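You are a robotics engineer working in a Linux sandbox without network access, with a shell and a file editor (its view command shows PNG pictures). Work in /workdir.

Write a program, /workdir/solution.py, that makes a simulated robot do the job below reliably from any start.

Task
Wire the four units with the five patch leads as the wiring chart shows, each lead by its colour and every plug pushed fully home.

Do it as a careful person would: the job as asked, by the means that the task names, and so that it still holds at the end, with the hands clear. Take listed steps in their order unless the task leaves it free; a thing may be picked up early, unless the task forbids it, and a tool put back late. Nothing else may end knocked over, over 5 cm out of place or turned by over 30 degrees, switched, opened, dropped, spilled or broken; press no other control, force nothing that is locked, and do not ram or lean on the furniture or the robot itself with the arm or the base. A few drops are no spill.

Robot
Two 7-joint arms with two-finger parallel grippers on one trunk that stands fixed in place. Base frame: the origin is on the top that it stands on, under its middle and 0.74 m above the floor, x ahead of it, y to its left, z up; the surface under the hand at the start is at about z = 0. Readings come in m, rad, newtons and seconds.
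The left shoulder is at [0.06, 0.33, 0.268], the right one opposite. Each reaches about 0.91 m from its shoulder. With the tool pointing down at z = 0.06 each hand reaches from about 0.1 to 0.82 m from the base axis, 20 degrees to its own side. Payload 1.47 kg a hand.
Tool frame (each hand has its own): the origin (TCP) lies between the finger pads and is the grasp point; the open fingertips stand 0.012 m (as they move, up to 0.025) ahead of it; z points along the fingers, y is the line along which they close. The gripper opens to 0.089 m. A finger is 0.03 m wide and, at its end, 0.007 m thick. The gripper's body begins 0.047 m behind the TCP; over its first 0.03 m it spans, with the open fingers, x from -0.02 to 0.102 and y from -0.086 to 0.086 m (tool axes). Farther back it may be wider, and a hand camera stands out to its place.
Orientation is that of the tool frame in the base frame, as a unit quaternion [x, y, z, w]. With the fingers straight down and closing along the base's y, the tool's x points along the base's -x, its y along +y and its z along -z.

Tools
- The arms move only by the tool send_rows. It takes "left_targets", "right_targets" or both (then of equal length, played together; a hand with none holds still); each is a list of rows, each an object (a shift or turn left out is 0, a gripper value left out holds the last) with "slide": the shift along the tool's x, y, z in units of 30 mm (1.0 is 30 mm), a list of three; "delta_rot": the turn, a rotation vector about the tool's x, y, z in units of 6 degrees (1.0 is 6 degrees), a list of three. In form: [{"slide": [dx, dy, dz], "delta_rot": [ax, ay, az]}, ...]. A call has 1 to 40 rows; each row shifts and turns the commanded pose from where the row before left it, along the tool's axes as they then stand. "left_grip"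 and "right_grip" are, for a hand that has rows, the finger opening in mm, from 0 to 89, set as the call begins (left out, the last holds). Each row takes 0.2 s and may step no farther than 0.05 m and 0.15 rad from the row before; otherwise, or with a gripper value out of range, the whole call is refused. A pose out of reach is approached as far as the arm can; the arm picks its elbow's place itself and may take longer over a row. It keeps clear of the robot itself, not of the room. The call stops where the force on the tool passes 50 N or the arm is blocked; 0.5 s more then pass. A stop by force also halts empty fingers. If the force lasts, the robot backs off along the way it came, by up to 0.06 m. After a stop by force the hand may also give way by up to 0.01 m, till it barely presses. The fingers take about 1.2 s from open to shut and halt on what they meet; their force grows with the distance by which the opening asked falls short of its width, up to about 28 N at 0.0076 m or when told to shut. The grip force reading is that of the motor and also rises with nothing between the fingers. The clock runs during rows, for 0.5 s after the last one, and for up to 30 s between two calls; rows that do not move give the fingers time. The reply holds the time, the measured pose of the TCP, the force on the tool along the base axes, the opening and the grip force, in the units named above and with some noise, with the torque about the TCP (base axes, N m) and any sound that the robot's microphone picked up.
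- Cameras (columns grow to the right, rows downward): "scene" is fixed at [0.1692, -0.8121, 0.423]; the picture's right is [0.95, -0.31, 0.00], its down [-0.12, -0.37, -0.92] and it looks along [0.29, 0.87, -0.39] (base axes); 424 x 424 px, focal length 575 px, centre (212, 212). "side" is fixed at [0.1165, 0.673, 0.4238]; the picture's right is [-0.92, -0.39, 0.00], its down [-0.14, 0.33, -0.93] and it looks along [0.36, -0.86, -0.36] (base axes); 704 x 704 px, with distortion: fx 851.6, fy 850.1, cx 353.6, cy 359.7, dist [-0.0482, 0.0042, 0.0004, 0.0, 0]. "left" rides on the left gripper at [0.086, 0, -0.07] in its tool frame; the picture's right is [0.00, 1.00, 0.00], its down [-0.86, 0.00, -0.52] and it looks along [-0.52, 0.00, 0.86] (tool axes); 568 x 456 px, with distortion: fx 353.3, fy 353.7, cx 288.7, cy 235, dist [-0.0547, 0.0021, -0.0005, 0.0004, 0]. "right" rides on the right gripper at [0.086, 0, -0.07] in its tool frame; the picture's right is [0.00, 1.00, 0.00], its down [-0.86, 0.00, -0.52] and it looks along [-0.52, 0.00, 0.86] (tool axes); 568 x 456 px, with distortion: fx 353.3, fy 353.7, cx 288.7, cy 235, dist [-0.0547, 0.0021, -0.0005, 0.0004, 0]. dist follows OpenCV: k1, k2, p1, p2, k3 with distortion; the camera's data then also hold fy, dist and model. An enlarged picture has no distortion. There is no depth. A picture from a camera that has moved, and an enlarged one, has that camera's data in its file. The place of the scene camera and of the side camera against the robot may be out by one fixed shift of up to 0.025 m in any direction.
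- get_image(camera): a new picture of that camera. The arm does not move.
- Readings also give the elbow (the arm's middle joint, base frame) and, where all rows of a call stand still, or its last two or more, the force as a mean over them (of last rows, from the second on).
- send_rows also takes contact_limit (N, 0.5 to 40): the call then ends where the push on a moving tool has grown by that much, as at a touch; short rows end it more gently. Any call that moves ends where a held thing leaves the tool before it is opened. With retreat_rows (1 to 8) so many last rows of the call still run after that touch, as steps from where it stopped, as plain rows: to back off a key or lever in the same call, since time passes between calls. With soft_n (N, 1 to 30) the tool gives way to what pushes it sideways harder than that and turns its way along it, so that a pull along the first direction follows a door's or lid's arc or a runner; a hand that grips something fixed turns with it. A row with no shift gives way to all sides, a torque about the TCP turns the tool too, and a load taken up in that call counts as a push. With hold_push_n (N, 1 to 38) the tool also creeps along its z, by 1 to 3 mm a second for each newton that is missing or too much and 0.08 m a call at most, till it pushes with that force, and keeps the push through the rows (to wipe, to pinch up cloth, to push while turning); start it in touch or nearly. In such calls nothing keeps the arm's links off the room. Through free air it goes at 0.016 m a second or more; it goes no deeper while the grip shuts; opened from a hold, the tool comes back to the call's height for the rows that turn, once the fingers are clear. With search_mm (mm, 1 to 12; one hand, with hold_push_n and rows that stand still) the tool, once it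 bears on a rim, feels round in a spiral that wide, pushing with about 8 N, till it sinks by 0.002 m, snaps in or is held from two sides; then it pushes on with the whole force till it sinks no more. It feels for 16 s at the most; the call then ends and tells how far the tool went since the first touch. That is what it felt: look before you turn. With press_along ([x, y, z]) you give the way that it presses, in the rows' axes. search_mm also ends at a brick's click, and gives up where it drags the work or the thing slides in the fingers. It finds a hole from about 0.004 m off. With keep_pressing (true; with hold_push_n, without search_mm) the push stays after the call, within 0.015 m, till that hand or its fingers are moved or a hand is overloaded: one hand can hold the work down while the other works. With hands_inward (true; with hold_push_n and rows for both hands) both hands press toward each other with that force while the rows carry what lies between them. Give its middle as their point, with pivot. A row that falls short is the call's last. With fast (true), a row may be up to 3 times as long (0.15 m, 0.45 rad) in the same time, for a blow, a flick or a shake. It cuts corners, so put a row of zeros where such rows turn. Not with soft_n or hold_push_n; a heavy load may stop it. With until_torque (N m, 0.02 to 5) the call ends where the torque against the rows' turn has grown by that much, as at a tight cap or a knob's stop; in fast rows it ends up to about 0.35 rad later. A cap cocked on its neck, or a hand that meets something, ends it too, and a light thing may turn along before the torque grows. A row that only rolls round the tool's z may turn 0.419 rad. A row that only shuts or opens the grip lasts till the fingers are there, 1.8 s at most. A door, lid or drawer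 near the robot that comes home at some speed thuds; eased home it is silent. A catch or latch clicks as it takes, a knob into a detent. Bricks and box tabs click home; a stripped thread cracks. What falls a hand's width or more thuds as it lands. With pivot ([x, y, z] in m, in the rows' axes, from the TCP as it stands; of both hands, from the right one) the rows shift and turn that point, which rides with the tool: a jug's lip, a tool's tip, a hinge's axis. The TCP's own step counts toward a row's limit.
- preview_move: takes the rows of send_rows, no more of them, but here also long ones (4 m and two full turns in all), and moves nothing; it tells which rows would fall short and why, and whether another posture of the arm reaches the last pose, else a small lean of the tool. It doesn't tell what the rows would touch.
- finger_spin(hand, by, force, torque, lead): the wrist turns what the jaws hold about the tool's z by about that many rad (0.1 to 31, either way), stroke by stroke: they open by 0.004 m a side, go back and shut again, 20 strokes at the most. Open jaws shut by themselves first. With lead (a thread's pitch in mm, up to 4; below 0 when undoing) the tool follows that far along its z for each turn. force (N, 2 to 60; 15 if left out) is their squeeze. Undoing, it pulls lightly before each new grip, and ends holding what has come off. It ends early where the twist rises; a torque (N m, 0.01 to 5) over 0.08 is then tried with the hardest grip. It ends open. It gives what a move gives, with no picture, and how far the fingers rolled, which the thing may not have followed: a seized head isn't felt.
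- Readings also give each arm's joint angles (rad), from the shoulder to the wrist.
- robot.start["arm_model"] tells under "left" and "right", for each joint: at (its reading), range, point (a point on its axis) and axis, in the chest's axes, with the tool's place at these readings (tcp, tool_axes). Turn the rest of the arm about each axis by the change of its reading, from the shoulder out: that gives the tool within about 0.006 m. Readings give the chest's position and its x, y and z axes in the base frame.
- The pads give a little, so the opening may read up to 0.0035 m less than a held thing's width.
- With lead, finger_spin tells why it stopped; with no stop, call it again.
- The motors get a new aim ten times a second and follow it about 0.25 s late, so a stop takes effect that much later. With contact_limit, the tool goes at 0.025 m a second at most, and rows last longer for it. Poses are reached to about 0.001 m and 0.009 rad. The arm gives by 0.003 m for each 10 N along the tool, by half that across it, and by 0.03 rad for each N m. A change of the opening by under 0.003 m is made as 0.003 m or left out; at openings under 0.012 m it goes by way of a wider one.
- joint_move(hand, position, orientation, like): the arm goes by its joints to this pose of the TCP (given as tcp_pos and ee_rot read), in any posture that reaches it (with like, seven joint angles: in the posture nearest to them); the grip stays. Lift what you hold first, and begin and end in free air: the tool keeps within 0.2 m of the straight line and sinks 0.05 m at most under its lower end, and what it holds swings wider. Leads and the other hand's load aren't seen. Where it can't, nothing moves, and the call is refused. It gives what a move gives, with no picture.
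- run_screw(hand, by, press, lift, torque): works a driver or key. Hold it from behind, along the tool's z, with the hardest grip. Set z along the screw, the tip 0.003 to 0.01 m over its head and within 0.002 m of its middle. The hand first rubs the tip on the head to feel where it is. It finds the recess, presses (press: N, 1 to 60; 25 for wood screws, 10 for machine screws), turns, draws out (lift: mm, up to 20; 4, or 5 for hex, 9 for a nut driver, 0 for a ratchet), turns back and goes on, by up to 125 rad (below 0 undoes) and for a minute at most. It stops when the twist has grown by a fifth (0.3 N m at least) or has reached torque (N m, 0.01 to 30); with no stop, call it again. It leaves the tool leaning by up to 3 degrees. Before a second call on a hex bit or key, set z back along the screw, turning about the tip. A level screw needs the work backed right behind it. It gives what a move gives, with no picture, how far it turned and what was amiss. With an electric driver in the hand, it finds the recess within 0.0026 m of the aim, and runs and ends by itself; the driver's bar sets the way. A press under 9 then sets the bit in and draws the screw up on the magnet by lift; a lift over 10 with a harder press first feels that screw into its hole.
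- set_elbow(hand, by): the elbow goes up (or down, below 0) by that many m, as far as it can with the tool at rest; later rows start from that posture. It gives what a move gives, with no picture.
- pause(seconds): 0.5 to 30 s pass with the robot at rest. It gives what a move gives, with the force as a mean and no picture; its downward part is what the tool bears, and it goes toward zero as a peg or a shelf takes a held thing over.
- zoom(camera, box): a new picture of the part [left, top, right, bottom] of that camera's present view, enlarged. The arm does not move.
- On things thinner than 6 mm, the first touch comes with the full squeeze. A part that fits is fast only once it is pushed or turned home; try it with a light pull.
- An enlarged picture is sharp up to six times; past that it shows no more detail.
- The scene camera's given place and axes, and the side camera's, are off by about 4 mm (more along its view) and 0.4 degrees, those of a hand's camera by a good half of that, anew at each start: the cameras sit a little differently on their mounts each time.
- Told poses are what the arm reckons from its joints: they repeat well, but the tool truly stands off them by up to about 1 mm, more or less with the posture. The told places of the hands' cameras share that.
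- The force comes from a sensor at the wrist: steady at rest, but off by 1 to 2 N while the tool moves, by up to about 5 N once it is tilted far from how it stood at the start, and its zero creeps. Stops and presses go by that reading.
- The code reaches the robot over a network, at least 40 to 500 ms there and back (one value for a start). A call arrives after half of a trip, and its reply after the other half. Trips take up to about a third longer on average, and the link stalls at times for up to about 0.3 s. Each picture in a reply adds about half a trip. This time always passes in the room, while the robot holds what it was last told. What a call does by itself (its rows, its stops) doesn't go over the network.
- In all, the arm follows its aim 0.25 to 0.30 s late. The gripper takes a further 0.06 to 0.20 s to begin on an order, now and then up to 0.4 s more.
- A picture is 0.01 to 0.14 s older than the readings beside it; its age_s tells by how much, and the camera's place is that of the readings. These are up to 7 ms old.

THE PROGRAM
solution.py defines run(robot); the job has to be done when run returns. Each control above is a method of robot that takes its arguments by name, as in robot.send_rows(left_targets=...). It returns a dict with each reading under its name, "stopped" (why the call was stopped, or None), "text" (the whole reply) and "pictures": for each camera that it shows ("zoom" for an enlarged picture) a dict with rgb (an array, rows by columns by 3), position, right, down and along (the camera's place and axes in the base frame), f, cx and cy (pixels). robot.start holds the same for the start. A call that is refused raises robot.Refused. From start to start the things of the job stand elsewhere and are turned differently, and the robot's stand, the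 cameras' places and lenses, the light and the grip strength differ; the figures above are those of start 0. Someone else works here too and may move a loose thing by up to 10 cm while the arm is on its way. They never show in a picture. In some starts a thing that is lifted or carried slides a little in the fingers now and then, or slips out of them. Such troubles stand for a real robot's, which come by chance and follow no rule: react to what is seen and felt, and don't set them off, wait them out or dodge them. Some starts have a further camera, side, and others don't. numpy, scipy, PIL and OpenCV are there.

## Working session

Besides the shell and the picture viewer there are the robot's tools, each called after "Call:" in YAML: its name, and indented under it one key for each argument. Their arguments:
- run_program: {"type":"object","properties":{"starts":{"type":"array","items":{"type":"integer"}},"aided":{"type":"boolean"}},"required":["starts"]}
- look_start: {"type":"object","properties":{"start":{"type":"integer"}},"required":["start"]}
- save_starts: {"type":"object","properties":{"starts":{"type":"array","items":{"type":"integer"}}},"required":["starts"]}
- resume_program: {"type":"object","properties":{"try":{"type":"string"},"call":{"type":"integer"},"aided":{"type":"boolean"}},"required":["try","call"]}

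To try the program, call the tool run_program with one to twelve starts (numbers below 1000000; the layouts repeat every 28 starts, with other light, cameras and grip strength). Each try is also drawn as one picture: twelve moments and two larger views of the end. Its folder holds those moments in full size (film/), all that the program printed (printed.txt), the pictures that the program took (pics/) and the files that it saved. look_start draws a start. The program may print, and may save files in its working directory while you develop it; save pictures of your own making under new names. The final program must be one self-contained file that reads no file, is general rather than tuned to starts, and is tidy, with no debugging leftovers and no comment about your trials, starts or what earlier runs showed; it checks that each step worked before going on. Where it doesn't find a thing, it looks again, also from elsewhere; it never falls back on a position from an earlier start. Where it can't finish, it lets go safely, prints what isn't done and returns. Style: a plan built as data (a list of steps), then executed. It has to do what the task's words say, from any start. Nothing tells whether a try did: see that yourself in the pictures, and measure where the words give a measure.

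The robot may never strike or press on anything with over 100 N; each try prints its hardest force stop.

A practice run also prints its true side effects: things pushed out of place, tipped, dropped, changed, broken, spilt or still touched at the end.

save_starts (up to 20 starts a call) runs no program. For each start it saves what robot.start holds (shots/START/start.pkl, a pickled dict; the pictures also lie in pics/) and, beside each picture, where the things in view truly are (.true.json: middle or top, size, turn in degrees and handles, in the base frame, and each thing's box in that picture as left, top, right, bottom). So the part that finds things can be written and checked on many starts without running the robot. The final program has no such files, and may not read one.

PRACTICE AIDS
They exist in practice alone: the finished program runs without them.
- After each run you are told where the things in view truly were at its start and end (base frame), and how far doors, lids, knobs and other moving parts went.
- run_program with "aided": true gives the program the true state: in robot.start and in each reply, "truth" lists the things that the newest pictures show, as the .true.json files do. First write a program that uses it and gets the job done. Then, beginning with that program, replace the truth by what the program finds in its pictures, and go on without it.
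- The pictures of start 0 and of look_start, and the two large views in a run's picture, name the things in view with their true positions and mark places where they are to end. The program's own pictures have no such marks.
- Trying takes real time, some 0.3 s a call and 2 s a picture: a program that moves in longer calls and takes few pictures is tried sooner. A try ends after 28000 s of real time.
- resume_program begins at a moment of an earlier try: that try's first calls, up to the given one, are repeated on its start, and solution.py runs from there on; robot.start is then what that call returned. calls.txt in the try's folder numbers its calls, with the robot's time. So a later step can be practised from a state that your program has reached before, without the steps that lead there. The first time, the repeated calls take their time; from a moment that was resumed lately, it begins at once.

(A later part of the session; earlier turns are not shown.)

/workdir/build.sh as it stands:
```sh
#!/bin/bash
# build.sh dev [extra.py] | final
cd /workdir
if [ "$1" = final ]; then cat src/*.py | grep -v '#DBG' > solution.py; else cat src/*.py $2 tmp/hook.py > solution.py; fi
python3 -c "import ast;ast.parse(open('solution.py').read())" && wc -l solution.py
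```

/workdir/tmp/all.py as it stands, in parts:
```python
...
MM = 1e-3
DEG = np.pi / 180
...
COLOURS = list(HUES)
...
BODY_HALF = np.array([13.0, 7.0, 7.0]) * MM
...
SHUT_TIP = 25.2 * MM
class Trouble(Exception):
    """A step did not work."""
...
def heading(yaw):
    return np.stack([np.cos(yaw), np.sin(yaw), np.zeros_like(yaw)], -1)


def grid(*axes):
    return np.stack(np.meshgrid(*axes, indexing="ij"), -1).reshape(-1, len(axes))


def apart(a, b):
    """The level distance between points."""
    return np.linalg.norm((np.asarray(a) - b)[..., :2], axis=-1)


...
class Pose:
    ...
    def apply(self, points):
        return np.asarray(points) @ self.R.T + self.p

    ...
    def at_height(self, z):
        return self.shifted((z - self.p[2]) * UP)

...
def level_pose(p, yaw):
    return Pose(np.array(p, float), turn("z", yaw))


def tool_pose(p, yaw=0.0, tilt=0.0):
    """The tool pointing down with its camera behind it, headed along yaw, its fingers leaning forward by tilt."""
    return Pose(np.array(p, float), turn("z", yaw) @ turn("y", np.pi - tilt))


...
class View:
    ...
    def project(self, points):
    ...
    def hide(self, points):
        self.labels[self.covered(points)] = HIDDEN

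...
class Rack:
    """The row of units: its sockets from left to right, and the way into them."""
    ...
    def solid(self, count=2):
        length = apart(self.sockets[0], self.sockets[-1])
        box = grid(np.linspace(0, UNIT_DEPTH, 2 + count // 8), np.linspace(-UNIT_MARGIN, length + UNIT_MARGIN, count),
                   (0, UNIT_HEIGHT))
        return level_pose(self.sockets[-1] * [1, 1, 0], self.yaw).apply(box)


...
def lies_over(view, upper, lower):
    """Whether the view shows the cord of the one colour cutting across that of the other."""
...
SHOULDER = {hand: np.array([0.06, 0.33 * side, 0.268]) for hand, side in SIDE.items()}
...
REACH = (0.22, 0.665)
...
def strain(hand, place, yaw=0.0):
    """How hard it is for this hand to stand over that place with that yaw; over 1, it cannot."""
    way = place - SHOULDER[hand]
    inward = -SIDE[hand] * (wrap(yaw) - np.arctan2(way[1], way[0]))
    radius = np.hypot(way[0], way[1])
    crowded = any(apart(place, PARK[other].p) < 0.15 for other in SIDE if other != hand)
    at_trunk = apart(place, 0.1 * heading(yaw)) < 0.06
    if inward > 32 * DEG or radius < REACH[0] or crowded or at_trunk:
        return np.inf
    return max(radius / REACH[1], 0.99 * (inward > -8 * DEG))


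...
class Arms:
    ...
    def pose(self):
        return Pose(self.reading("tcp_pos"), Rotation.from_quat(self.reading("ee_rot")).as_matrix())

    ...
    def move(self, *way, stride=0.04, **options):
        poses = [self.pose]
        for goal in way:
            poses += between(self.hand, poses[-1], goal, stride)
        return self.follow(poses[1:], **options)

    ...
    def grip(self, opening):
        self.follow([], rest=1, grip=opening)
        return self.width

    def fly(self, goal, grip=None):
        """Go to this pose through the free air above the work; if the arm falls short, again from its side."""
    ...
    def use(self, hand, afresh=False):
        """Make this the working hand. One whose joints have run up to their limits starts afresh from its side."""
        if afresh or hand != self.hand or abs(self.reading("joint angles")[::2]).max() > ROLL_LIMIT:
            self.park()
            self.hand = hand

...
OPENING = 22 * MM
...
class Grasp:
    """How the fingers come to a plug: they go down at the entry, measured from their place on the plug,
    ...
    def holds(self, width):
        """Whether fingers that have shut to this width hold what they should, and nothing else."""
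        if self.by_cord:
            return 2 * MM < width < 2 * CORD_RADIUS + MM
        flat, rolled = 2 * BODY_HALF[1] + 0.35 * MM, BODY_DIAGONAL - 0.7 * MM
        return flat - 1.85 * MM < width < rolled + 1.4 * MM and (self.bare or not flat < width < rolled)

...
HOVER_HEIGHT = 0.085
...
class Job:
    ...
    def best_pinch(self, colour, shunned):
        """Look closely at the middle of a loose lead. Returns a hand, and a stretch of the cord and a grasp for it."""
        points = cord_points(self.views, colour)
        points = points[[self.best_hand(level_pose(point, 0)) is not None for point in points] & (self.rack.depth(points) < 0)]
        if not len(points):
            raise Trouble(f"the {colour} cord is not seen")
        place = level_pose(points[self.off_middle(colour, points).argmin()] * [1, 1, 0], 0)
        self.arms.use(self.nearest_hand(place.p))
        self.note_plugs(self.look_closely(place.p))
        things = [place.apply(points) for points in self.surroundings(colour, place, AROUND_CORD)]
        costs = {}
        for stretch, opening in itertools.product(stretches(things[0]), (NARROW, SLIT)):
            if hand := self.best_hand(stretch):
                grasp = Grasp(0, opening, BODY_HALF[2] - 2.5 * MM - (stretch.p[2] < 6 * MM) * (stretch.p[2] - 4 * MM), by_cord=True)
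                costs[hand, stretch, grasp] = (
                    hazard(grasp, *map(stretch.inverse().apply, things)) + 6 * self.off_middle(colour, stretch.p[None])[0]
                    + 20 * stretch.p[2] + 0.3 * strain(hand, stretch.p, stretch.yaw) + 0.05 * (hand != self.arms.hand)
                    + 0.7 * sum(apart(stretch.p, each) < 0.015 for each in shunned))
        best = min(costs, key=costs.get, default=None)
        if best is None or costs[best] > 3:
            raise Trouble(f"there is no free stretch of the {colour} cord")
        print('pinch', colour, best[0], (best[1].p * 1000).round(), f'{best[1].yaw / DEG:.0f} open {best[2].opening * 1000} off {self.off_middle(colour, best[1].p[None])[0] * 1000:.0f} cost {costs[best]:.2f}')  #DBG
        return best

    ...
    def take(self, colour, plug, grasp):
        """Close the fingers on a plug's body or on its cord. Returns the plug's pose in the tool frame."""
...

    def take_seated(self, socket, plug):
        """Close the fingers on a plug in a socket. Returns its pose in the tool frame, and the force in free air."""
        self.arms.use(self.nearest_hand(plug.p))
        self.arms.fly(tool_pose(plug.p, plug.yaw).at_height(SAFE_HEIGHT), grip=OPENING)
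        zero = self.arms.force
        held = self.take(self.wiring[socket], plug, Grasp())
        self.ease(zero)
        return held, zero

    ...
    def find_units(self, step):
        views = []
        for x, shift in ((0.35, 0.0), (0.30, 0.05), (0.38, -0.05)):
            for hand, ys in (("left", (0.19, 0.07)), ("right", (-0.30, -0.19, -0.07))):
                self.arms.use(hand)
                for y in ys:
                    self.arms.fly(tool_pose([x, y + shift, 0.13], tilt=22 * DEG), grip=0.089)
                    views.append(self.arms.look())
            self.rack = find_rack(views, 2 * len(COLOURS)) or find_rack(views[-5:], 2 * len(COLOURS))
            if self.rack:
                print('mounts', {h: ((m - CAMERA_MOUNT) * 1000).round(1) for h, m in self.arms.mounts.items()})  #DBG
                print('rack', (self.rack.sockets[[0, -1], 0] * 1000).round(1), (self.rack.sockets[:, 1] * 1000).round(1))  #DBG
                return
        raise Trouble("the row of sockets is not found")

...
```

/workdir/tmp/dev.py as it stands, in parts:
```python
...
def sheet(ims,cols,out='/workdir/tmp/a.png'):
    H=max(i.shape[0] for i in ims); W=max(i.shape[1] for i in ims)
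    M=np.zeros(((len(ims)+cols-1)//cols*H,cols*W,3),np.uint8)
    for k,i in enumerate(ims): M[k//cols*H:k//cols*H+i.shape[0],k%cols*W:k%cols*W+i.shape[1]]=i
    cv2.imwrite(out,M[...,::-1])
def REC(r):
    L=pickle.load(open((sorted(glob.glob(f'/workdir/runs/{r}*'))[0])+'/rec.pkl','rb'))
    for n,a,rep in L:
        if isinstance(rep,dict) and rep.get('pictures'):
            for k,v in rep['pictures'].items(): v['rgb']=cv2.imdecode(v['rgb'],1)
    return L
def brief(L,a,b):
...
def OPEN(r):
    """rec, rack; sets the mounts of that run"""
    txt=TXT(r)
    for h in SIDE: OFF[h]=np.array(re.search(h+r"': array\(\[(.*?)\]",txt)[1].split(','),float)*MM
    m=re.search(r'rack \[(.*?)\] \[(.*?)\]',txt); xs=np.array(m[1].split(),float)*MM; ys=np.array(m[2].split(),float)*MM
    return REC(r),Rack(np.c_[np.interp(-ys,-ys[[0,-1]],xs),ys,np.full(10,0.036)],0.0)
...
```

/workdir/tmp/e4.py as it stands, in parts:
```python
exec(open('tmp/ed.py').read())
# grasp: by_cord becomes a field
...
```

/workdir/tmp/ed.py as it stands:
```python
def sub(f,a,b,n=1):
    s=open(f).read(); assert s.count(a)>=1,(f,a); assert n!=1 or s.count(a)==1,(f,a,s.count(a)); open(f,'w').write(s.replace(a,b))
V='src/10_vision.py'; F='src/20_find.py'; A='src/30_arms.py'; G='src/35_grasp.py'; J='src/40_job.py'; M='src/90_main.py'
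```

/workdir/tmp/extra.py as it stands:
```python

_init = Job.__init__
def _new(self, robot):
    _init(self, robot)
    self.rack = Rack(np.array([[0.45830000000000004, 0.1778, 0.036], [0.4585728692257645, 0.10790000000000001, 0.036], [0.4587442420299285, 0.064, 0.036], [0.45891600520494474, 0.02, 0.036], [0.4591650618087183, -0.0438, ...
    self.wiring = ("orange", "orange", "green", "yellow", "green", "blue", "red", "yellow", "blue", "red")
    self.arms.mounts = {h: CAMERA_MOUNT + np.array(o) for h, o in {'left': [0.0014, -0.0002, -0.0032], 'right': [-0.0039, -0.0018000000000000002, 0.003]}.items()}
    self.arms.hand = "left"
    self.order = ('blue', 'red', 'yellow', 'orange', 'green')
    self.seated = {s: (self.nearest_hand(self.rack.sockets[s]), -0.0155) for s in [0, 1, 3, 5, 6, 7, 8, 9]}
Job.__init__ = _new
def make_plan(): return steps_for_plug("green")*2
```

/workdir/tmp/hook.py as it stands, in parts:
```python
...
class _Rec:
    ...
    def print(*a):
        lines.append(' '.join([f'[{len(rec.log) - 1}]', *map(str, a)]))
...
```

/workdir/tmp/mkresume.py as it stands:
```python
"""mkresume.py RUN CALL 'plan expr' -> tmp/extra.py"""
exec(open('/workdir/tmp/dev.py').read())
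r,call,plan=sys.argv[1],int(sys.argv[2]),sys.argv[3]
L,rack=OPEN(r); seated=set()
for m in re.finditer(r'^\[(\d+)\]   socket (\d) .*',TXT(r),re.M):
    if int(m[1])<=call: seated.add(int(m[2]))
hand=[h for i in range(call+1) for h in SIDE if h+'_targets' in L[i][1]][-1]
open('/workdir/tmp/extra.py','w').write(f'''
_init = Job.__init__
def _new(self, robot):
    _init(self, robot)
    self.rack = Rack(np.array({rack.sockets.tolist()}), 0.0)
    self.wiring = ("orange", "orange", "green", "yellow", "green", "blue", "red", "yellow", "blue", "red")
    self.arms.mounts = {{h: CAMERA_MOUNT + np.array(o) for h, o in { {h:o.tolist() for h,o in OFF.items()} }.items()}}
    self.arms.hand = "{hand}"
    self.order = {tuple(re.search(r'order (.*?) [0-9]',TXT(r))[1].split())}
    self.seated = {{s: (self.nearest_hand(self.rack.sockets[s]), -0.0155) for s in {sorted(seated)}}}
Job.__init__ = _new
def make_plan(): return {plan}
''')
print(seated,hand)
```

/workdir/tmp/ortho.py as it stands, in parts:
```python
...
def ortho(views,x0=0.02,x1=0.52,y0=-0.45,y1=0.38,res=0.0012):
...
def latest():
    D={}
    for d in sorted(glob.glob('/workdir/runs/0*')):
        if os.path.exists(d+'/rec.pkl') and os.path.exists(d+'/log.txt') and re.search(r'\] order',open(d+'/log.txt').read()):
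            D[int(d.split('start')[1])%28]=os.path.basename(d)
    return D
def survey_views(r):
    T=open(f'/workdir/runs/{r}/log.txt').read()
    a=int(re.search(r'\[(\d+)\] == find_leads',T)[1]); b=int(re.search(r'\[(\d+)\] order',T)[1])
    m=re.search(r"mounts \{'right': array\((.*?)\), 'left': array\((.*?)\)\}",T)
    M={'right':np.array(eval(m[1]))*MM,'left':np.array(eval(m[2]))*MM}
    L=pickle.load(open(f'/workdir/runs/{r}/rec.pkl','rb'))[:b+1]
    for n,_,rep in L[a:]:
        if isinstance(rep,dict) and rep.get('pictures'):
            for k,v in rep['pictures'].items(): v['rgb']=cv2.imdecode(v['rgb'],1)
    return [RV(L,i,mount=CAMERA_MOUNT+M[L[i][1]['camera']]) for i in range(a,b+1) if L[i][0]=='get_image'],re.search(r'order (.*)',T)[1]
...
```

```bash
cd /workdir && sed -n 1,50p runs/023_start86/log.txt | cut -c1-200; python3 tmp/mkresume.py 023_start86 95 '[Step("lay_afresh","green")]' && ./build.sh dev tmp/extra.py
```

```text
[0] == calibrate right 1 0.0
[6] == calibrate left 1 10.6
[13] == find_units  1 23.5
[24] mounts {'right': array([-1.2, -0.8,  1.7]), 'left': array([-4.9,  2.2,  1.7])}
[24] rack [459.6 460.6] [ 178.1  108.    64.2   20.2  -43.8  -87.7 -131.8 -195.7 -239.7 -283.9]
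[24] == read_chart  1 37.6
[26] == find_leads  1 40.3
[39] loose r(435 -163 6 17)(417 -100 5 16) o(384 104 6 -8)(376 39 5 -7) y(494 304 6 -21)(469 243 6 -23) g(344 -155 5 25)(371 -216 6 25) b(388 -355 7 -20)(407 -292 6 -19)
[39] order orange green red yellow blue 7.7 over ['rg', 'yr', 'bg']
[39] == clear_place orange 1 58.2
[43] loose r(415 -99 7 18)(435 -163 6 17) o(376 39 5 -8)(385 104 5 -8) y(468 243 7 -22)(493 303 7 -22) g(344 -155 5 25)(371 -216 6 25) b(388 -355 7 -20)(407 -292 6 -19)
[43] == plug_in orange 1 65.8
[47] loose r(416 -99 7 19)(435 -163 6 17) o(384 104 7 -7)(376 39 6 -7) y(469 242 7 -22)(494 303 7 -22) g(344 -155 5 25)(371 -216 6 25) b(388 -355 7 -20)(407 -292 6 -19)
[49] take orange [384.4 104.3   6.6] -7 pitch 1 again [ 0.3 -0.1  0. ] 1.00
[49]   grasp [6.0, 22.0, 1.5] entry [0, 0]  0.00 plain 0.00
[51]   shut 13.9 [ 0.  -0.1 -0.1]
[53] aim [-6.6 -0.  20.4] pitch 0.0 ring [-0.9  0.3  0. ] 0.3
[55]   entered 4.4 [-9.6 -0.2 -0.1] [-2.  -1.1 -1.6] 
[56]   pushed 21 left -1.5 [-1.6  0.   0.1] snap stopped in row 14 
[58]   leant 11 left -1.5 [-9.3  1.5  1.7] None
[62]   leant 1 left -1.4 [-3.1  0.8  0.9] None
[65]   socket 0 [ 0.5 -0.1 -0.1] [1.0, 1.0, 0.59]
[65] == clear_place orange 1 107.6
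[69] loose r(416 -99 7 18)(435 -163 6 17) o(380 40 6 -34) y(468 242 7 -22)(493 303 7 -23) g(344 -155 5 25)(371 -216 6 25) b(388 -355 7 -20)(407 -292 6 -19)
[69] == plug_in orange 1 111.9
[73] loose r(416 -100 7 17)(434 -163 7 19) o(380 39 6 -34) y(469 243 7 -24)(493 303 7 -23) g(344 -155 6 25)(371 -216 6 25) b(388 -355 7 -20)(407 -292 6 -19)
[75] take orange [380.4  39.5   6.5] -34 pitch -0 again [0.1 0.1 0. ] 1.00
[75]   grasp [6.0, 22.0, 1.5] entry [0, 0]  0.00 plain 0.00
[77]   shut 13.9 [ 0.  -0.3 -0.1]
[79] aim [-5.9 -0.  20.5] pitch 0.1 ring [-0.9  0.3  0. ] 0.33
[81]   entered 4.4 [-9.6  0.  -0.2] [-2.5  0.6  0. ] 
[82]   pushed 21 left -1.7 [-1.9  0.4 -0.7] snap stopped in row 14 
[85]   leant 11 left -1.7 [-9.   0.7  1.4] None
[88]   leant 1 left -1.6 [-3.2  1.   0.8] None
[91]   socket 1 [ 0.3  0.3 -0.1] [1.0, 1.0, 0.5]
[91] == clear_place green 1 153.9
[95] loose r(416 -100 6 16)(433 -163 6 18) y(493 302 7 -26)(469 243 7 -24) g(370 -215 7 21)(344 -156 5 23) b(388 -355 7 -20)(407 -292 6 -19)
[95] == plug_in green 1 158.2
[99] loose r(416 -100 6 16)(433 -163 6 18) y(493 302 7 -26)(469 243 7 -24) g(371 -216 6 23)(344 -155 6 25) b(387 -355 6 -20)(406 -291 6 -20)
[101] take green [ 343.9 -155.1    6.3] 25 pitch 1 again [-0.1 -0.1 -0. ] 0.93
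[101]   grasp [6.0, 22.0, 1.5] entry [0, 0]  0.00 plain 0.00
[103]   shut 13.9 [-0.1  0.  -0.1]
[105] aim [-6.6  0.  20.2] pitch 0.2 ring [-1.2 -0.1  0. ] 0.32
[107]   entered 4.4 [-9.6 -0.  -0.3] [-3.1  1.   1.7] 
[108]   pushed 21 left -1.6 [-0.8  0.2  0. ] snap stopped in row 14 
[112]   leant 11 left -1.8 [-8.9 -0.8 -0.4] None
[114]   leant 1 left -1.7 [-3.5 -0.4 -0.8] None
[117]   socket 2 [ 0.5 -0.  -0.2] [1.0, 1.0, 0.45]
[117] == clear_place green 1 207.0
[121] loose r(418 -96 5 -13)(410 -155 6 -21) y(494 303 7 -24)(469 243 7 -24) g(383 -205 6 -53) b(387 -355 6 -20)(406 -291 6 -20)
{0, 1} left
1825 solution.py
```

Call:
resume_program:
  try: "023_start86"
  call: 94

```text
start 86: the program ran to its end; ended at 289 s after 61 calls; force stops 0; side effects: none; picture: runs/024_start86/film.png
truly, at the start (base frame, m): orange patch lead middle [0.27, 0.086, 0.003]; orange patch plug middle [0.388, 0.104, 0.007], turned -97.0 degrees; orange patch plug middle [0.379, 0.038, 0.007], turned -97.0 degrees; green patch lead middle [0.257, -0.233, 0.003]; green patch plug middle [0.347, -0.154, 0.007], turned -66.0 degrees; green patch plug middle [0.374, -0.214, 0.007], turned -67.0 degrees; yellow patch lead middle [0.376, 0.305, 0.003]; yellow patch plug middle [0.498, 0.302, 0.007], turned -113.0 degrees; yellow patch plug middle [0.472, 0.242, 0.007], turned -113.0 degrees; blue patch lead middle [0.292, -0.288, 0.005]; blue patch plug middle [0.41, -0.293, 0.007], turned -108.0 degrees; blue patch plug middle [0.391, -0.356, 0.007], turned -108.0 degrees; red patch lead middle [0.319, -0.164, 0.004]; red patch plug middle [0.419, -0.099, 0.007], turned -73.0 degrees; red patch plug middle [0.437, -0.162, 0.007], turned -73.0 degrees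; wiring chart middle [0.644, -0.024, 0.148], turned -88.0 degrees
truly, at the end (base frame, m): orange patch lead middle [0.338, 0.145, 0.018]; orange patch plug middle [0.45, 0.178, 0.036], turned -90.0 degrees; orange patch plug middle [0.45, 0.108, 0.036], turned -90.0 degrees; green patch lead middle [0.213, 0.439, 0.003]; green patch plug middle [0.313, 0.392, 0.007], turned -136.0 degrees; green patch plug middle [0.259, 0.313, 0.007], turned -150.0 degrees; yellow patch lead middle [0.376, 0.305, 0.003]; yellow patch plug middle [0.498, 0.302, 0.007], turned -113.0 degrees; yellow patch plug middle [0.472, 0.242, 0.007], turned -113.0 degrees; blue patch lead middle [0.292, -0.289, 0.003]; blue patch plug middle [0.41, -0.293, 0.007], turned -109.0 degrees; blue patch plug middle [0.391, -0.356, 0.007], turned -108.0 degrees; red patch lead middle [0.317, -0.155, 0.003]; red patch plug middle [0.42, -0.099, 0.007], turned -76.0 degrees; red patch plug middle [0.437, -0.162, 0.007], turned -75.0 degrees; brass thumb nut middle [0.297, 0.379, 0.009], turned -90.0 degrees
[61] Not done: the red plug in socket 10 from the left.
[61] real 131 cpu 8 pictures 18
```

```bash
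cd /workdir && cat runs/024_start86/log.txt | cut -c1-220 | head -20; python3 - <<'E'
exec(open('tmp/dev.py').read())
L=REC('024_start86')
brief(L,24,61)
E
ls runs/024_start86/pics | tail
```

```text
[0] == lay_afresh green 1 158.2
[14] loose r(435 -163 6 17)(417 -100 5 17) y(494 304 6 -22)(469 243 5 -22) g(371 -216 5 23)(344 -155 5 25) b(407 -291 6 -18)(388 -355 7 -20)
[19] loose r(434 -163 7 22)(417 -100 5 17) y(494 304 6 -22)(469 243 5 -22) g(345 -155 5 25)(370 -216 7 24) b(389 -355 7 -19)(407 -291 6 -18)
[19] pinch green left [ 193. -234.    2.] 58 open 17.5 off 18 cost 0.58
[27]   shut 0.0 [ 0.2 -0.1 -0.1]
[28] lay_afresh: the fingers shut to 0.0 mm at the green plug
[29] == lay_afresh green 2 211.1
[43] loose r(434 -163 6 17)(416 -100 6 16) y(494 304 5 -22)(469 243 5 -23) g(370 -216 6 25)(344 -155 6 26) b(387 -355 7 -20)(407 -291 6 -19)
[48] loose r(434 -163 6 17)(416 -100 6 16) y(494 304 5 -22)(469 243 5 -23) g(345 -155 5 25)(370 -216 7 24) b(389 -355 7 -18)(407 -291 6 -19)
[48] pinch green left [ 205. -222.    2.] 34 open 17.5 off 35 cost 0.67
[53]   shut 2.3 [0.2 0.  0.1]
[56] lay_afresh: the plug slipped out of the fingers
[56] == lay_afresh green 3 279.6
[60] lay_afresh: the right hand did not get to [ 0.29 -0.27  0.22]: stopped in row 5 (left hand): the held thing left the tool; the commanded pose is now the measured one
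[60] == retire  1 287.1
[61] Not done: the green plug in socket 3 from the left.
[61] Not done: the yellow plug in socket 4 from the left.
[61] Not done: the green plug in socket 5 from the left.
[61] Not done: the blue plug in socket 6 from the left.
[61] Not done: the red plug in socket 7 from the left.
24 203.6 {'left_targets': 19, 'left_grip': 17.5} [ 193.6 -234.1   89.8] yaw 58.4 tilt -0.0 F [-0.2, 0.2, -0.3] w 17.7  
25 204.5 {'left_targets': 3} [ 193.7 -233.9   90.2] yaw 58.4 tilt -0.1 F [-0.3, -0.1, 0.1] w 17.7  
26 205.6 {'left_targets': 16, 'contact_limit': 5, 'left_grip': 17.5} [ 193.7 -233.9   90.2] yaw 58.4 tilt -0.1 F [-0.3, 0.0, 0.1] w 17.7  
27 206.9 {'left_targets': 1, 'left_grip': 0.0} [ 193.7 -233.9   90.1] yaw 58.4 tilt -0.1 F [-0.1, -0.1, 0.0] w 0.0  
28 208.2 {'left_targets': 1, 'left_grip': 22.0} [ 193.7 -233.9   90.1] yaw 58.4 tilt -0.1 F [-0.3, -0.1, 0.0] w 22.0  
29 211.1 {'left_targets': 4, 'contact_limit': 3} [ 193.3 -234.8  147.4] yaw 58.4 tilt -0.0 F [-0.1, -0.1, 0.0] w 22.0  
30 215.3 {'left_targets': 17} [270.6 379.7 251.6] yaw -0.2 tilt -0.2 F [0.2, 0.0, 0.2] w 22.0  
31 217.2 {'right_targets': 6, 'right_grip': 89.0} [ 389.9 -280.9  220.3] yaw 0.2 tilt -15.2 F [0.0, -0.3, 0.2] w 88.7  
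32 get_image {'camera': 'right'}
33 219.2 {'right_targets': 5, 'right_grip': 89.0} [ 291.9 -267.   219.7] yaw -0.2 tilt -14.9 F [0.1, -0.1, 0.1] w 88.7  
34 get_image {'camera': 'right'}
35 221.9 {'right_targets': 9, 'right_grip': 89.0} [390.1 -41.  220.7] yaw 0.1 tilt -15.1 F [0.2, -0.2, 0.1] w 88.7  
36 get_image {'camera': 'right'}
37 224.1 {'right_targets': 6, 'right_grip': 89.0} [240.  -40.8 219.9] yaw -0.1 tilt -15.1 F [0.2, 0.0, 0.0] w 88.7  
38 get_image {'camera': 'right'}
39 227.3 {'right_targets': 10} [ 269.7 -380.6  249.4] yaw -0.1 tilt 0.2 F [0.0, 0.1, 0.1] w 88.7  
40 229.6 {'left_targets': 8, 'left_grip': 89.0} [390.1 198.6 220.9] yaw 0.1 tilt -14.9 F [-0.2, -0.1, 0.0] w 88.7  
41 get_image {'camera': 'left'}
42 231.7 {'left_targets': 6, 'left_grip': 89.0} [253.8 189.4 219.6] yaw 0.0 tilt -14.9 F [0.1, -0.3, 0.0] w 88.7  
43 get_image {'camera': 'left'}
44 236.1 {'left_targets': 6} [270.2 380.  250. ] yaw -0.3 tilt -0.2 F [-0.2, 0.1, -0.1] w 88.7  
45 238.3 {'right_targets': 6, 'right_grip': 22.0} [ 298.9 -307.4  124.8] yaw -0.1 tilt -15.1 F [0.3, -0.2, 0.1] w 21.5  
46 get_image {'camera': 'right'}
47 240.5 {'right_targets': 6, 'right_grip': 22.0} [ 240.2 -171.9  125.7] yaw 0.0 tilt -15.1 F [0.2, -0.3, -0.2] w 21.5  
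48 get_image {'camera': 'right'}
49 244.4 {'right_targets': 8} [ 270.  -380.4  248.1] yaw 0.0 tilt 0.1 F [0.1, 0.1, -0.2] w 21.5  
50 249.3 {'left_targets': 19, 'left_grip': 17.5} [ 208.4 -222.1   83.9] yaw 34.6 tilt 0.2 F [-0.1, 0.2, 0.1] w 17.1  
51 250.6 {'left_targets': 3} [ 204.4 -222.1   85.6] yaw 34.1 tilt -0.2 F [-0.3, -0.1, -0.1] w 17.1  
52 254.3 {'left_targets': 15, 'contact_limit': 5, 'left_grip': 17.5} [ 205.2 -222.4   26.4] yaw 34.6 tilt 0.2 F [-0.2, 0.0, 0.1] w 17.1  
53 255.6 {'left_targets': 1, 'left_grip': 0.0} [ 205.3 -222.3   26.4] yaw 34.6 tilt 0.2 F [0.0, 0.0, 0.2] w 2.3  
54 268.8 {'left_targets': 18, 'contact_limit': 5} [ 205.9 -220.1  330. ] yaw 34.6 tilt 0.2 F [-0.3, 0.3, -0.3] w 1.7  
55 get_image {'camera': 'scene'}
56 279.6 {'left_targets': 14, 'contact_limit': 5} [260.6   9.3 329.9] yaw -0.1 tilt -15.1 F [-0.1, 0.0, -0.1] w 1.2  
57 283.3 {'left_targets': 11} [270.8 380.1 250.3] yaw -0.1 tilt -0.2 F [-0.3, 0.0, 0.0] w 0.3  
58 285.2 {'right_targets': 6, 'right_grip': 89.0} [ 390.  -280.4  220.6] yaw 0.1 tilt -14.8 F [0.1, -0.2, -0.1] w 88.7  
59 get_image {'camera': 'right'}
60 287.1 {'right_targets': 5, 'right_grip': 89.0} [ 292.1 -268.3  220.2] yaw 0.1 tilt -15.1 F [0.3, -0.3, -0.1] w 88.7  stopped in row 5 (left hand): the held thing left the tool; the comman
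61 289.4 {'right_targets': 4} [ 271.2 -379.6  250.1] yaw 0.2 tilt 0.0 F [0.1, -0.2, -0.2] w 88.7  
166_left.json
166_left.png
169_right.json
169_right.png
172_right.json
172_right.png
181_scene.json
181_scene.png
186_right.json
186_right.png
```

View /workdir/runs/024_start86/film.png

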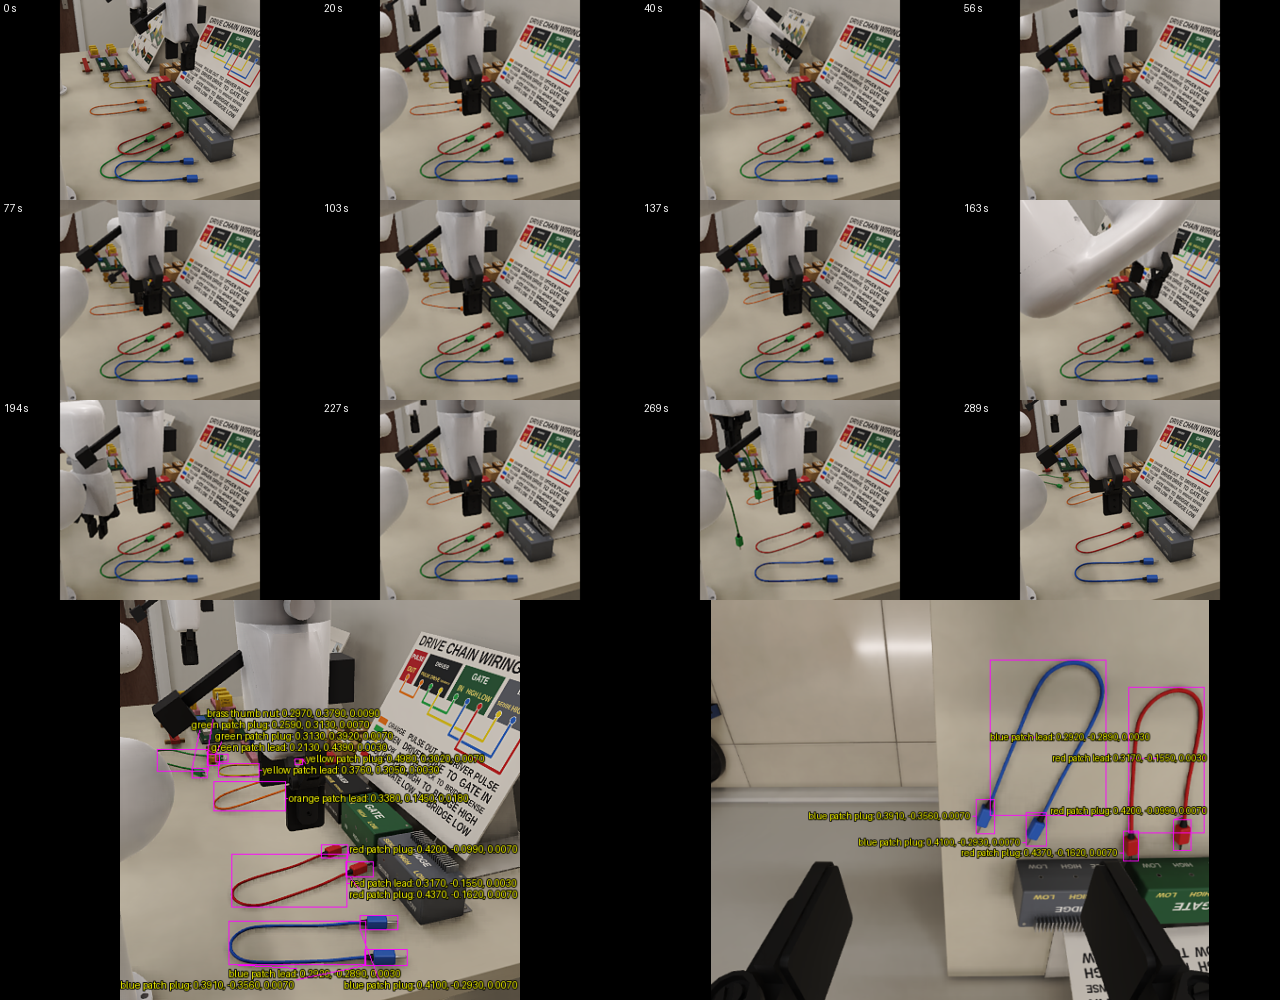

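```bash
cd /workdir && cat > tmp/e5.py <<'E'
exec(open('tmp/ed.py').read())
sub(J,'''        arms.use(hand)
        arms.fly(tool_pose(stretch.p, stretch.yaw).at_height(HOVER_HEIGHT), grip=grasp.opening)
        self.take(colour, stretch, grasp)
''','''        arms.use(hand)
        self.pinch(colour, stretch, grasp)
''')
sub(J,'''    def take_seated(self''','''    def pinch(self, colour, stretch, grasp):
        """Set the fingertips on the table on either side of a cord, and close them on it."""
        arms, goal = self.arms, tool_pose(stretch.p, stretch.yaw)
        arms.fly(goal.at_height(SHUT_TIP + 0.03), grip=grasp.opening)
        if not arms.move(goal.at_height(SHUT_TIP + 5 * MM), stride=5 * MM, contact_limit=4):
            arms.move(goal.at_height(SHUT_TIP - 4 * MM), stride=MM, contact_limit=2)
        print('  touch', (arms.pose.p * 1000).round(1), arms.force)  #DBG
        if arms.pose.p[2] > SHUT_TIP + 1.5 * MM:
            raise Trouble(f"the fingers meet something at the {colour} cord")
        width = self.gripped = arms.grip(0)
        print('  shut', round(arms.width * 1000, 1), arms.force)  #DBG
        if not grasp.holds(width):
            arms.grip(OPENING)
            raise Trouble(f"the fingers shut to {width / MM:.1f} mm at the {colour} cord")

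    def take_seated(self''')
sub(J,'''Grasp(0, opening, BODY_HALF[2] - 2.5 * MM - (stretch.p[2] < 6 * MM) * (stretch.p[2] - 4 * MM), by_cord=True)''','''Grasp(0, opening, BODY_HALF[2] - stretch.p[2], by_cord=True)''')
sub(A,'''    at_trunk = apart(place, 0.1 * heading(yaw)) < 0.06
    if inward > 32 * DEG or radius < REACH[0] or crowded or at_trunk:''','''    camera = place - 0.1 * heading(yaw)
    at_trunk = apart(camera, 0) < 0.06 or min(apart(camera, shoulder) for shoulder in SHOULDER.values()) < 0.09
    if inward > 32 * DEG or radius < REACH[0] or crowded or at_trunk:''')
E
python3 tmp/e5.py && ./build.sh dev tmp/extra.py
```

```text
1840 solution.py
```

Call:
resume_program:
  try: "023_start86"
  call: 94

```text
start 86: the program ran to its end; ended at 263 s after 37 calls; force stops 0; side effects: none; picture: runs/025_start86/film.png
truly, at the start (base frame, m): orange patch lead middle [0.27, 0.086, 0.003]; orange patch plug middle [0.388, 0.104, 0.007], turned -97.0 degrees; orange patch plug middle [0.379, 0.038, 0.007], turned -97.0 degrees; green patch lead middle [0.257, -0.233, 0.003]; green patch plug middle [0.347, -0.154, 0.007], turned -66.0 degrees; green patch plug middle [0.374, -0.214, 0.007], turned -67.0 degrees; yellow patch lead middle [0.376, 0.305, 0.003]; yellow patch plug middle [0.498, 0.302, 0.007], turned -113.0 degrees; yellow patch plug middle [0.472, 0.242, 0.007], turned -113.0 degrees; blue patch lead middle [0.292, -0.288, 0.005]; blue patch plug middle [0.41, -0.293, 0.007], turned -108.0 degrees; blue patch plug middle [0.391, -0.356, 0.007], turned -108.0 degrees; red patch lead middle [0.319, -0.164, 0.004]; red patch plug middle [0.419, -0.099, 0.007], turned -73.0 degrees; red patch plug middle [0.437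, -0.162, 0.007], turned -73.0 degrees; wiring chart middle [0.644, -0.024, 0.148], turned -88.0 degrees
truly, at the end (base frame, m): orange patch lead middle [0.338, 0.145, 0.018]; orange patch plug middle [0.45, 0.178, 0.036], turned -90.0 degrees; orange patch plug middle [0.45, 0.108, 0.036], turned -90.0 degrees; green patch lead middle [0.224, 0.027, 0.003]; green patch plug middle [0.307, 0.101, 0.007], turned -80.0 degrees; green patch plug middle [0.36, 0.008, 0.007], turned -83.0 degrees; yellow patch lead middle [0.376, 0.305, 0.003]; yellow patch plug middle [0.498, 0.302, 0.007], turned -113.0 degrees; yellow patch plug middle [0.472, 0.242, 0.007], turned -113.0 degrees; blue patch lead middle [0.291, -0.293, 0.003]; blue patch plug middle [0.41, -0.293, 0.007], turned -108.0 degrees; blue patch plug middle [0.391, -0.356, 0.007], turned -108.0 degrees; red patch lead middle [0.316, -0.093, 0.003]; red patch plug middle [0.429, -0.091, 0.007], turned -107.0 degrees; red patch plug middle [0.424, -0.149, 0.007], turned -105.0 degrees; brass thumb nut middle [0.297, 0.379, 0.009], turned -90.0 degrees
[37] Not done: the red plug in socket 10 from the left.
[37] real 108 cpu 6 pictures 12
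```

```bash
cd /workdir && cat runs/025_start86/log.txt | cut -c1-220 | head -12; python3 - <<'E'
exec(open('tmp/dev.py').read())
L=REC('025_start86')
brief(L,19,37)
idx=[i for i,e in enumerate(L) if e[0]=='get_image' and i>20]
ims=[]
for i in idx:
    im=list(L[i][2]['pictures'].values())[0]['rgb']
    if L[i][1]['camera']!='scene': im=im[::-1,::-1]
    im=np.ascontiguousarray(im); cv2.putText(im,str(i),(5,20),0,0.7,(255,0,255),2); ims.append(im)
sheet(ims,4)
E
```

```text
[0] == lay_afresh green 1 158.2
[14] loose r(435 -163 6 17)(417 -100 5 17) y(469 242 6 -22)(494 303 6 -22) g(371 -216 6 24)(344 -155 5 25) b(407 -291 6 -19)(388 -355 7 -20)
[19] loose r(416 -100 6 19)(435 -163 6 17) y(469 242 6 -22)(494 303 6 -22) g(370 -217 7 23)(345 -156 6 22) b(407 -291 6 -17)(389 -355 7 -17)
[19] pinch green left [ 189. -240.    2.] 70 open 12.5 off 13 cost 0.68
[23]   touch [ 189.5 -240.7   25.5] [-0.4  0.1  0.7]
[24]   shut 3.5 [-0.2 -0.1 -0.1]
[28]   landing [351.  26.   7.] 0 tool 90 cost 0.18
[36] loose r(425 -89 7 -19)(435 -163 6 17) y(469 242 6 -22)(494 303 6 -22) g(303 101 7 11)(356 8 7 7) b(407 -291 6 -17)(389 -355 7 -17)
[36] == retire  1 259.7
[37] Not done: the green plug in socket 3 from the left.
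[37] Not done: the yellow plug in socket 4 from the left.
[37] Not done: the green plug in socket 5 from the left.
19 get_image {'camera': 'right'}
20 189.5 {'right_targets': 8} [ 269.2 -380.3  249.8] yaw -0.1 tilt 0.2 F [0.2, 0.1, -0.2] w 21.5  
21 194.7 {'left_targets': 21, 'left_grip': 12.5} [ 190.  -240.3   55.3] yaw 69.8 tilt 0.1 F [-0.1, -0.1, 0.1] w 12.8  
22 196.6 {'left_targets': 6, 'contact_limit': 4} [ 189.6 -240.3   29.7] yaw 69.6 tilt 0.1 F [0.0, -0.1, 0.2] w 12.8  
23 198.8 {'left_targets': 9, 'contact_limit': 2} [ 189.5 -240.7   25.5] yaw 69.8 tilt 0.1 F [-0.4, 0.1, 0.7] w 12.8  stopped in row 8 (left hand): the force on the tool changed by as much
24 200.3 {'left_targets': 1, 'left_grip': 0.0} [ 189.5 -240.5   25.4] yaw 69.6 tilt 0.0 F [-0.2, -0.1, -0.1] w 3.5  
25 206.0 {'left_targets': 18, 'contact_limit': 5} [ 190.3 -239.8  149.1] yaw 69.6 tilt 0.0 F [-0.2, 0.3, -0.5] w 3.2  
26 get_image {'camera': 'scene'}
27 219.9 {'left_targets': 18, 'contact_limit': 5} [260.3  10.5 328.3] yaw -0.1 tilt -15.3 F [0.1, -0.2, 0.0] w 3.2  
28 get_image {'camera': 'left'}
29 227.9 {'left_targets': 17, 'contact_limit': 5} [391.1  25.7 330.9] yaw 89.8 tilt -0.1 F [-0.4, 0.2, -0.2] w 3.2  
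30 get_image {'camera': 'scene'}
31 244.3 {'left_targets': 24, 'contact_limit': 5} [159.7  26.4  50.2] yaw 90.3 tilt 0.1 F [-0.2, 0.1, 0.0] w 2.9  
32 246.0 {'left_targets': 5, 'contact_limit': 3} [160.5  25.9  29.8] yaw 89.8 tilt 0.1 F [-0.3, 0.1, 0.1] w 2.9  
33 247.3 {'left_targets': 1, 'left_grip': 22.0} [160.5  26.   29.7] yaw 89.8 tilt 0.1 F [-0.2, 0.1, 0.2] w 22.0  
34 255.6 {'left_targets': 5, 'contact_limit': 3} [161.   26.4 219.7] yaw 89.8 tilt 0.1 F [-0.2, 0.2, -0.1] w 22.0  
35 259.7 {'left_targets': 17, 'left_grip': 89.0} [304.4  26.2 220. ] yaw 0.0 tilt -15.2 F [-0.1, -0.1, 0.2] w 88.7  
36 get_image {'camera': 'left'}
37 263.4 {'left_targets': 10} [269.9 380.1 250.9] yaw 0.1 tilt 0.3 F [-0.1, 0.1, 0.1] w 88.7  
```

View /workdir/tmp/a.png

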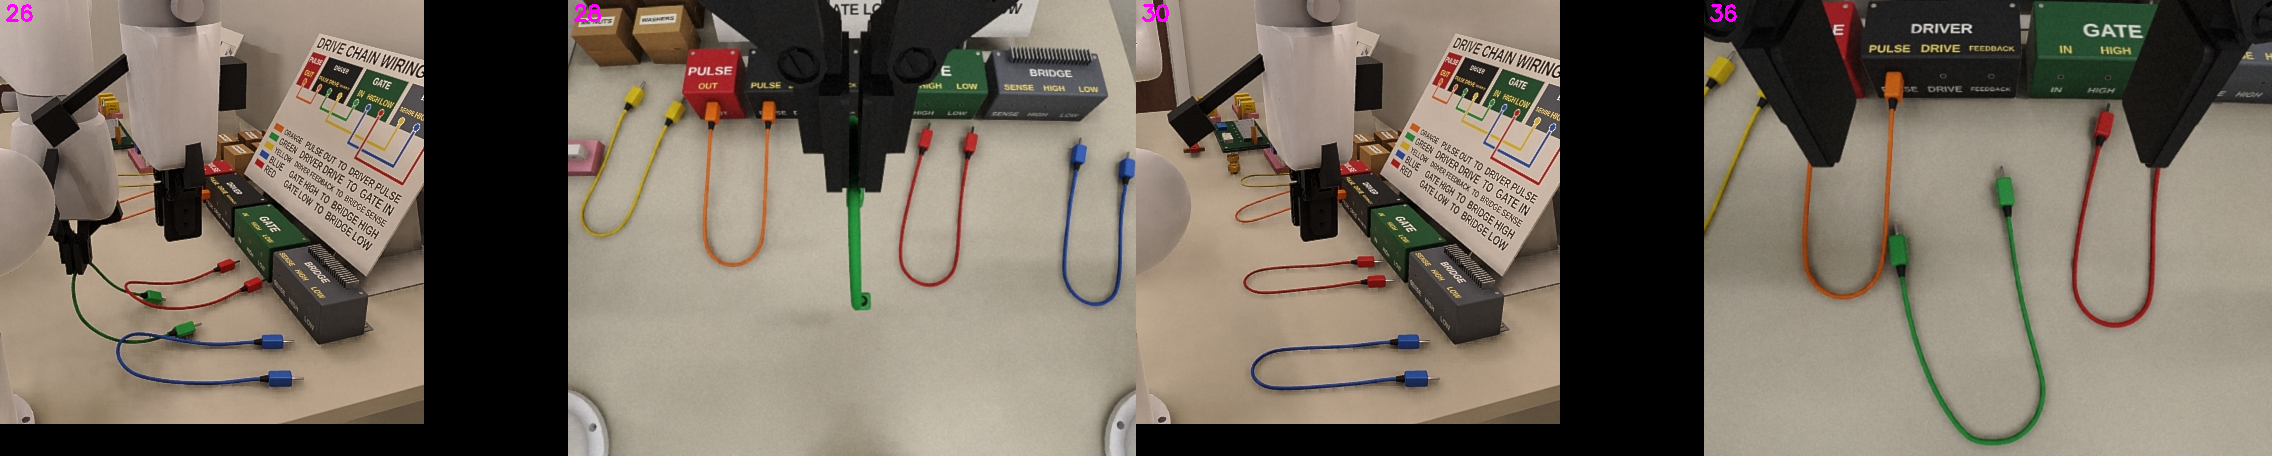

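```bash
cd /workdir && cat > tmp/t50.py <<'E'
import sys; sys.argv=['x']; __name__='m'
exec(open('/workdir/tmp/ortho.py').read())
STUB=grid(np.arange(-36,-25,2),np.arange(-3,4,1.5),[0])*MM
def whole(view,colour,plugs):
    index=cv2.connectedComponents((view.labels==COLOURS.index(colour)).astype(np.uint8))[1]
    ends=[set(np.rint(map_coordinates(index,view.project(p.apply(STUB)).T[::-1],order=0)))-{0} for p in plugs]
    return len(ends)==2 and bool(ends[0]&ends[1])
rows=[]
for d in sorted(glob.glob('/workdir/runs/0[12][0-9]*')):
    r=os.path.basename(d)
    if not (os.path.exists(d+'/log.txt') and re.search(r'\] order',open(d+'/log.txt').read())) or r[:3] in('022',): continue
    T=open(d+'/log.txt').read()
    views,o=survey_views(r); views=views[:6]
    m=re.search(r'rack \[(.*?)\] \[(.*?)\]',T); xs=np.array(m[1].split(),float)*MM; ys=np.array(m[2].split(),float)*MM
    rack=Rack(np.c_[np.interp(-ys,-ys[[0,-1]],xs),ys,np.full(10,0.036)],0.0)
    for v in views: v.hide(rack.solid())
    line=re.search(r'loose (.*)',T)[1]; P={}
    for c in COLOURS:
        m=re.search(r'\b'+c[0]+r'((\(.*?\))+)',line)
        P[c]=[level_pose(np.array(t.split()[:3],float)*MM,float(t.split()[3])*DEG) for t in re.findall(r'\((.*?)\)',m[1])] if m else []
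    over=[a[0]+b[0]+str(n) for a,b in itertools.permutations(COLOURS,2) if (n:=sum(lies_over(v,a,b) for v in views))]
    wh=' '.join(c[0]+str(sum(whole(v,c,P[c]) for v in views)) for c in COLOURS)
    rows.append((int(r.split('start')[1])%28,r,wh,' '.join(over)))
for x in sorted(rows): print(*x,sep='  ')
E
python3 tmp/t50.py
```

```text
0  023_start84  r2 o1 y1 g0 b1  ry1 rg5 rb1 yo1 yg1 gr1 gb1 by1 bg1
1  014_start1  r0 o0 y0 g2 b0  ro4 ry1 rg1 yg1 gb3 by1 bg1
1  023_start85  r1 o0 y1 g2 b0  ro4 ry1 rb1 yg1 gr1 gb5 by1
2  015_start2  r2 o0 y1 g0 b1  ro1 ry1 rg5 rb1 by1 bg5
2  023_start86  r2 o0 y1 g0 b1  ro1 rg5 yr1 yg1 bg5
3  014_start3  r0 o0 y0 g0 b0  ro1 ry1 rg1 rb1 oy1 yo3 yg1 gr4 bg2
3  023_start87  r0 o0 y0 g0 b0  ro1 ry1 rg1 rb1 oy1 yo3 yg1 gr5 gb1 br1 by1 bg2
4  019_start4  r2 o0 y0 g2 b1  ry1 rg1 rb1 by1
4  021_start32  r2 o0 y0 g1 b1  ry1 rg1 rb1 by1 bg1
5  019_start5  r0 o0 y0 g1 b2  ry1 rg1 rb1 or1 gr4 by1
5  021_start33  r0 o0 y0 g1 b2  ry1 rg1 rb1 gr5 gb1 by1 bg1
6  018_start6  r0 o2 y1 g1 b2  ry1 rg1 rb1 gr5 gb1 by1 bg1
6  023_start90  r0 o2 y1 g1 b2  ro1 ry1 rb1 gr5 gb1 by1
7  018_start7  r0 o0 y0 g2 b1  ro1 ry1 rg1 or3 yg1 by1 bg1
7  019_start7  r0 o0 y0 g2 b1  ro2 ry1 rg1 or4 yg1 bg1
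7  023_start91  r0 o0 y0 g2 b1  rg1 rb1 or4 yg1 bg1
8  021_start8  r1 o1 y0 g2 b1  rg1 yg1 by1 bg1
9  019_start9  r2 o0 y0 g0 b1  ry1 rg2 rb1 gb1 by1
9  021_start37  r2 o1 y0 g0 b1  ry1 rg3 rb1 yg1 by1
10  018_start10  r0 o2 y0 g2 b0  ro1 ry1 rg1 or1 oy3 yr3 yg1 gr1 gb1 bg1
10  019_start10  r0 o2 y0 g2 b0  ro1 ry1 rg1 or1 oy3 yr3 yg1 gb1 bg1
10  021_start38  r0 o2 y0 g2 b0  ry2 rg1 oy3 yr3 yg1 yb1 gb1 by1 bg1
11  021_start11  r1 o0 y1 g0 b2  ro1 rg1 rb1 yo1 yg1 bg4
12  014_start12  r0 o2 y1 g0 b0  ry1 rg1 or4 yg1 gr1 gb5 by1 bg1
12  023_start96  r0 o2 y1 g1 b0  ry1 rg1 rb1 or3 yg1 gr1 gb5 by1 bg1
13  018_start13  r1 o0 y0 g1 b2  ro3 ry1 rg3 rb1 or1 yg1 bg1
13  019_start13  r1 o0 y0 g1 b2  ro4 ry1 rg3 or1 yg1 bg1
13  023_start97  r1 o0 y0 g1 b2  ro5 rg3 rb1 or1 bg1
14  015_start14  r2 o0 y1 g2 b1  ro1 ry1 rb1 or2 by1
14  023_start98  r2 o0 y1 g2 b1  ry1 rg1 rb1 or2 yg1 by1 bg1
15  018_start15  r0 o0 y1 g1 b1  rg1 or4 yg1 go2 bg1
15  019_start15  r0 o0 y1 g1 b1  rg1 or4 yg1 go2 bg1
15  021_start43  r0 o0 y1 g1 b1  rg1 or4 yg1 go2 gb1 bg1
16  019_start16  r0 o0 y0 g2 b1  ry1 rb1 or1 yg1 gr3 gb1 by1 bg1
16  021_start44  r0 o0 y0 g2 b1  ry1 rg1 rb1 or1 yg1 gr3 gb1 by1 bg1
17  014_start17  r0 o1 y1 g2 b1  ro1 rg2 or1 gr1 bg1
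17  023_start101  r0 o1 y1 g1 b1  ro1 ry1 rg1 rb1 or1 yg1 by1 bg1
18  021_start18  r3 o0 y0 g1 b1  ro1 ry1 rg1 rb1 yg1 gr1 by1 bg1
19  019_start19  r0 o1 y0 g1 b2  rg1 yg1 gr4 bg1
19  023_start103  r0 o1 y1 g1 b2  ry1 rg1 rb1 or1 gr4 by1 bg1
20  021_start20  r2 o0 y0 g0 b0  ro1 ry1 rg1 rb1 yg1 gr1 gb4 by1 bg2
20  023_start104  r2 o0 y0 g0 b0  ro1 ry1 rg1 rb1 yg1 gr1 gb5 by1 bg3
21  019_start21  r0 o2 y0 g2 b0  ry1 yb1 gr3 by1
21  021_start49  r0 o2 y0 g2 b2  ro1 ry1 rg1 rb1 gr3 by1 bg1
22  018_start22  r1 o0 y1 g0 b0  ro1 ry1 rg5 rb1 yg1 gr1 gb5 by1 bg1
23  015_start23  r0 o0 y1 g2 b1  ry1 rg1 rb1 or3 yg1 gr1 gb1 by1 bg1
24  018_start24  r1 o1 y0 g2 b1  ry1 rg1 rb1 by1 bg1
24  019_start24  r1 o1 y0 g2 b1  ry1 rg1 rb1 or1 gr1 gb1 by1 bg1
25  018_start25  r1 o2 y1 g1 b2  ro1 ry1 rg1 rb1 or1 yg1 gr1 gb1 by1
26  015_start26  r1 o1 y1 g0 b1  ro1 rg5 rb1 or1 yg1 gb1 bg1
26  018_start26  r1 o1 y1 g0 b1  ro2 ry1 rg5 or1 yg1 by1 bg1
26  019_start26  r1 o1 y1 g0 b1  ry1 rg5 or1 yg1 bg1
26  021_start54  r1 o3 y1 g0 b1  ro1 ry1 rg5 rb1 by1 bg1
27  018_start27  r1 o0 y1 g2 b1  ro1 ry1 rg1 rb1 or1 yg1 by1 bg1
```

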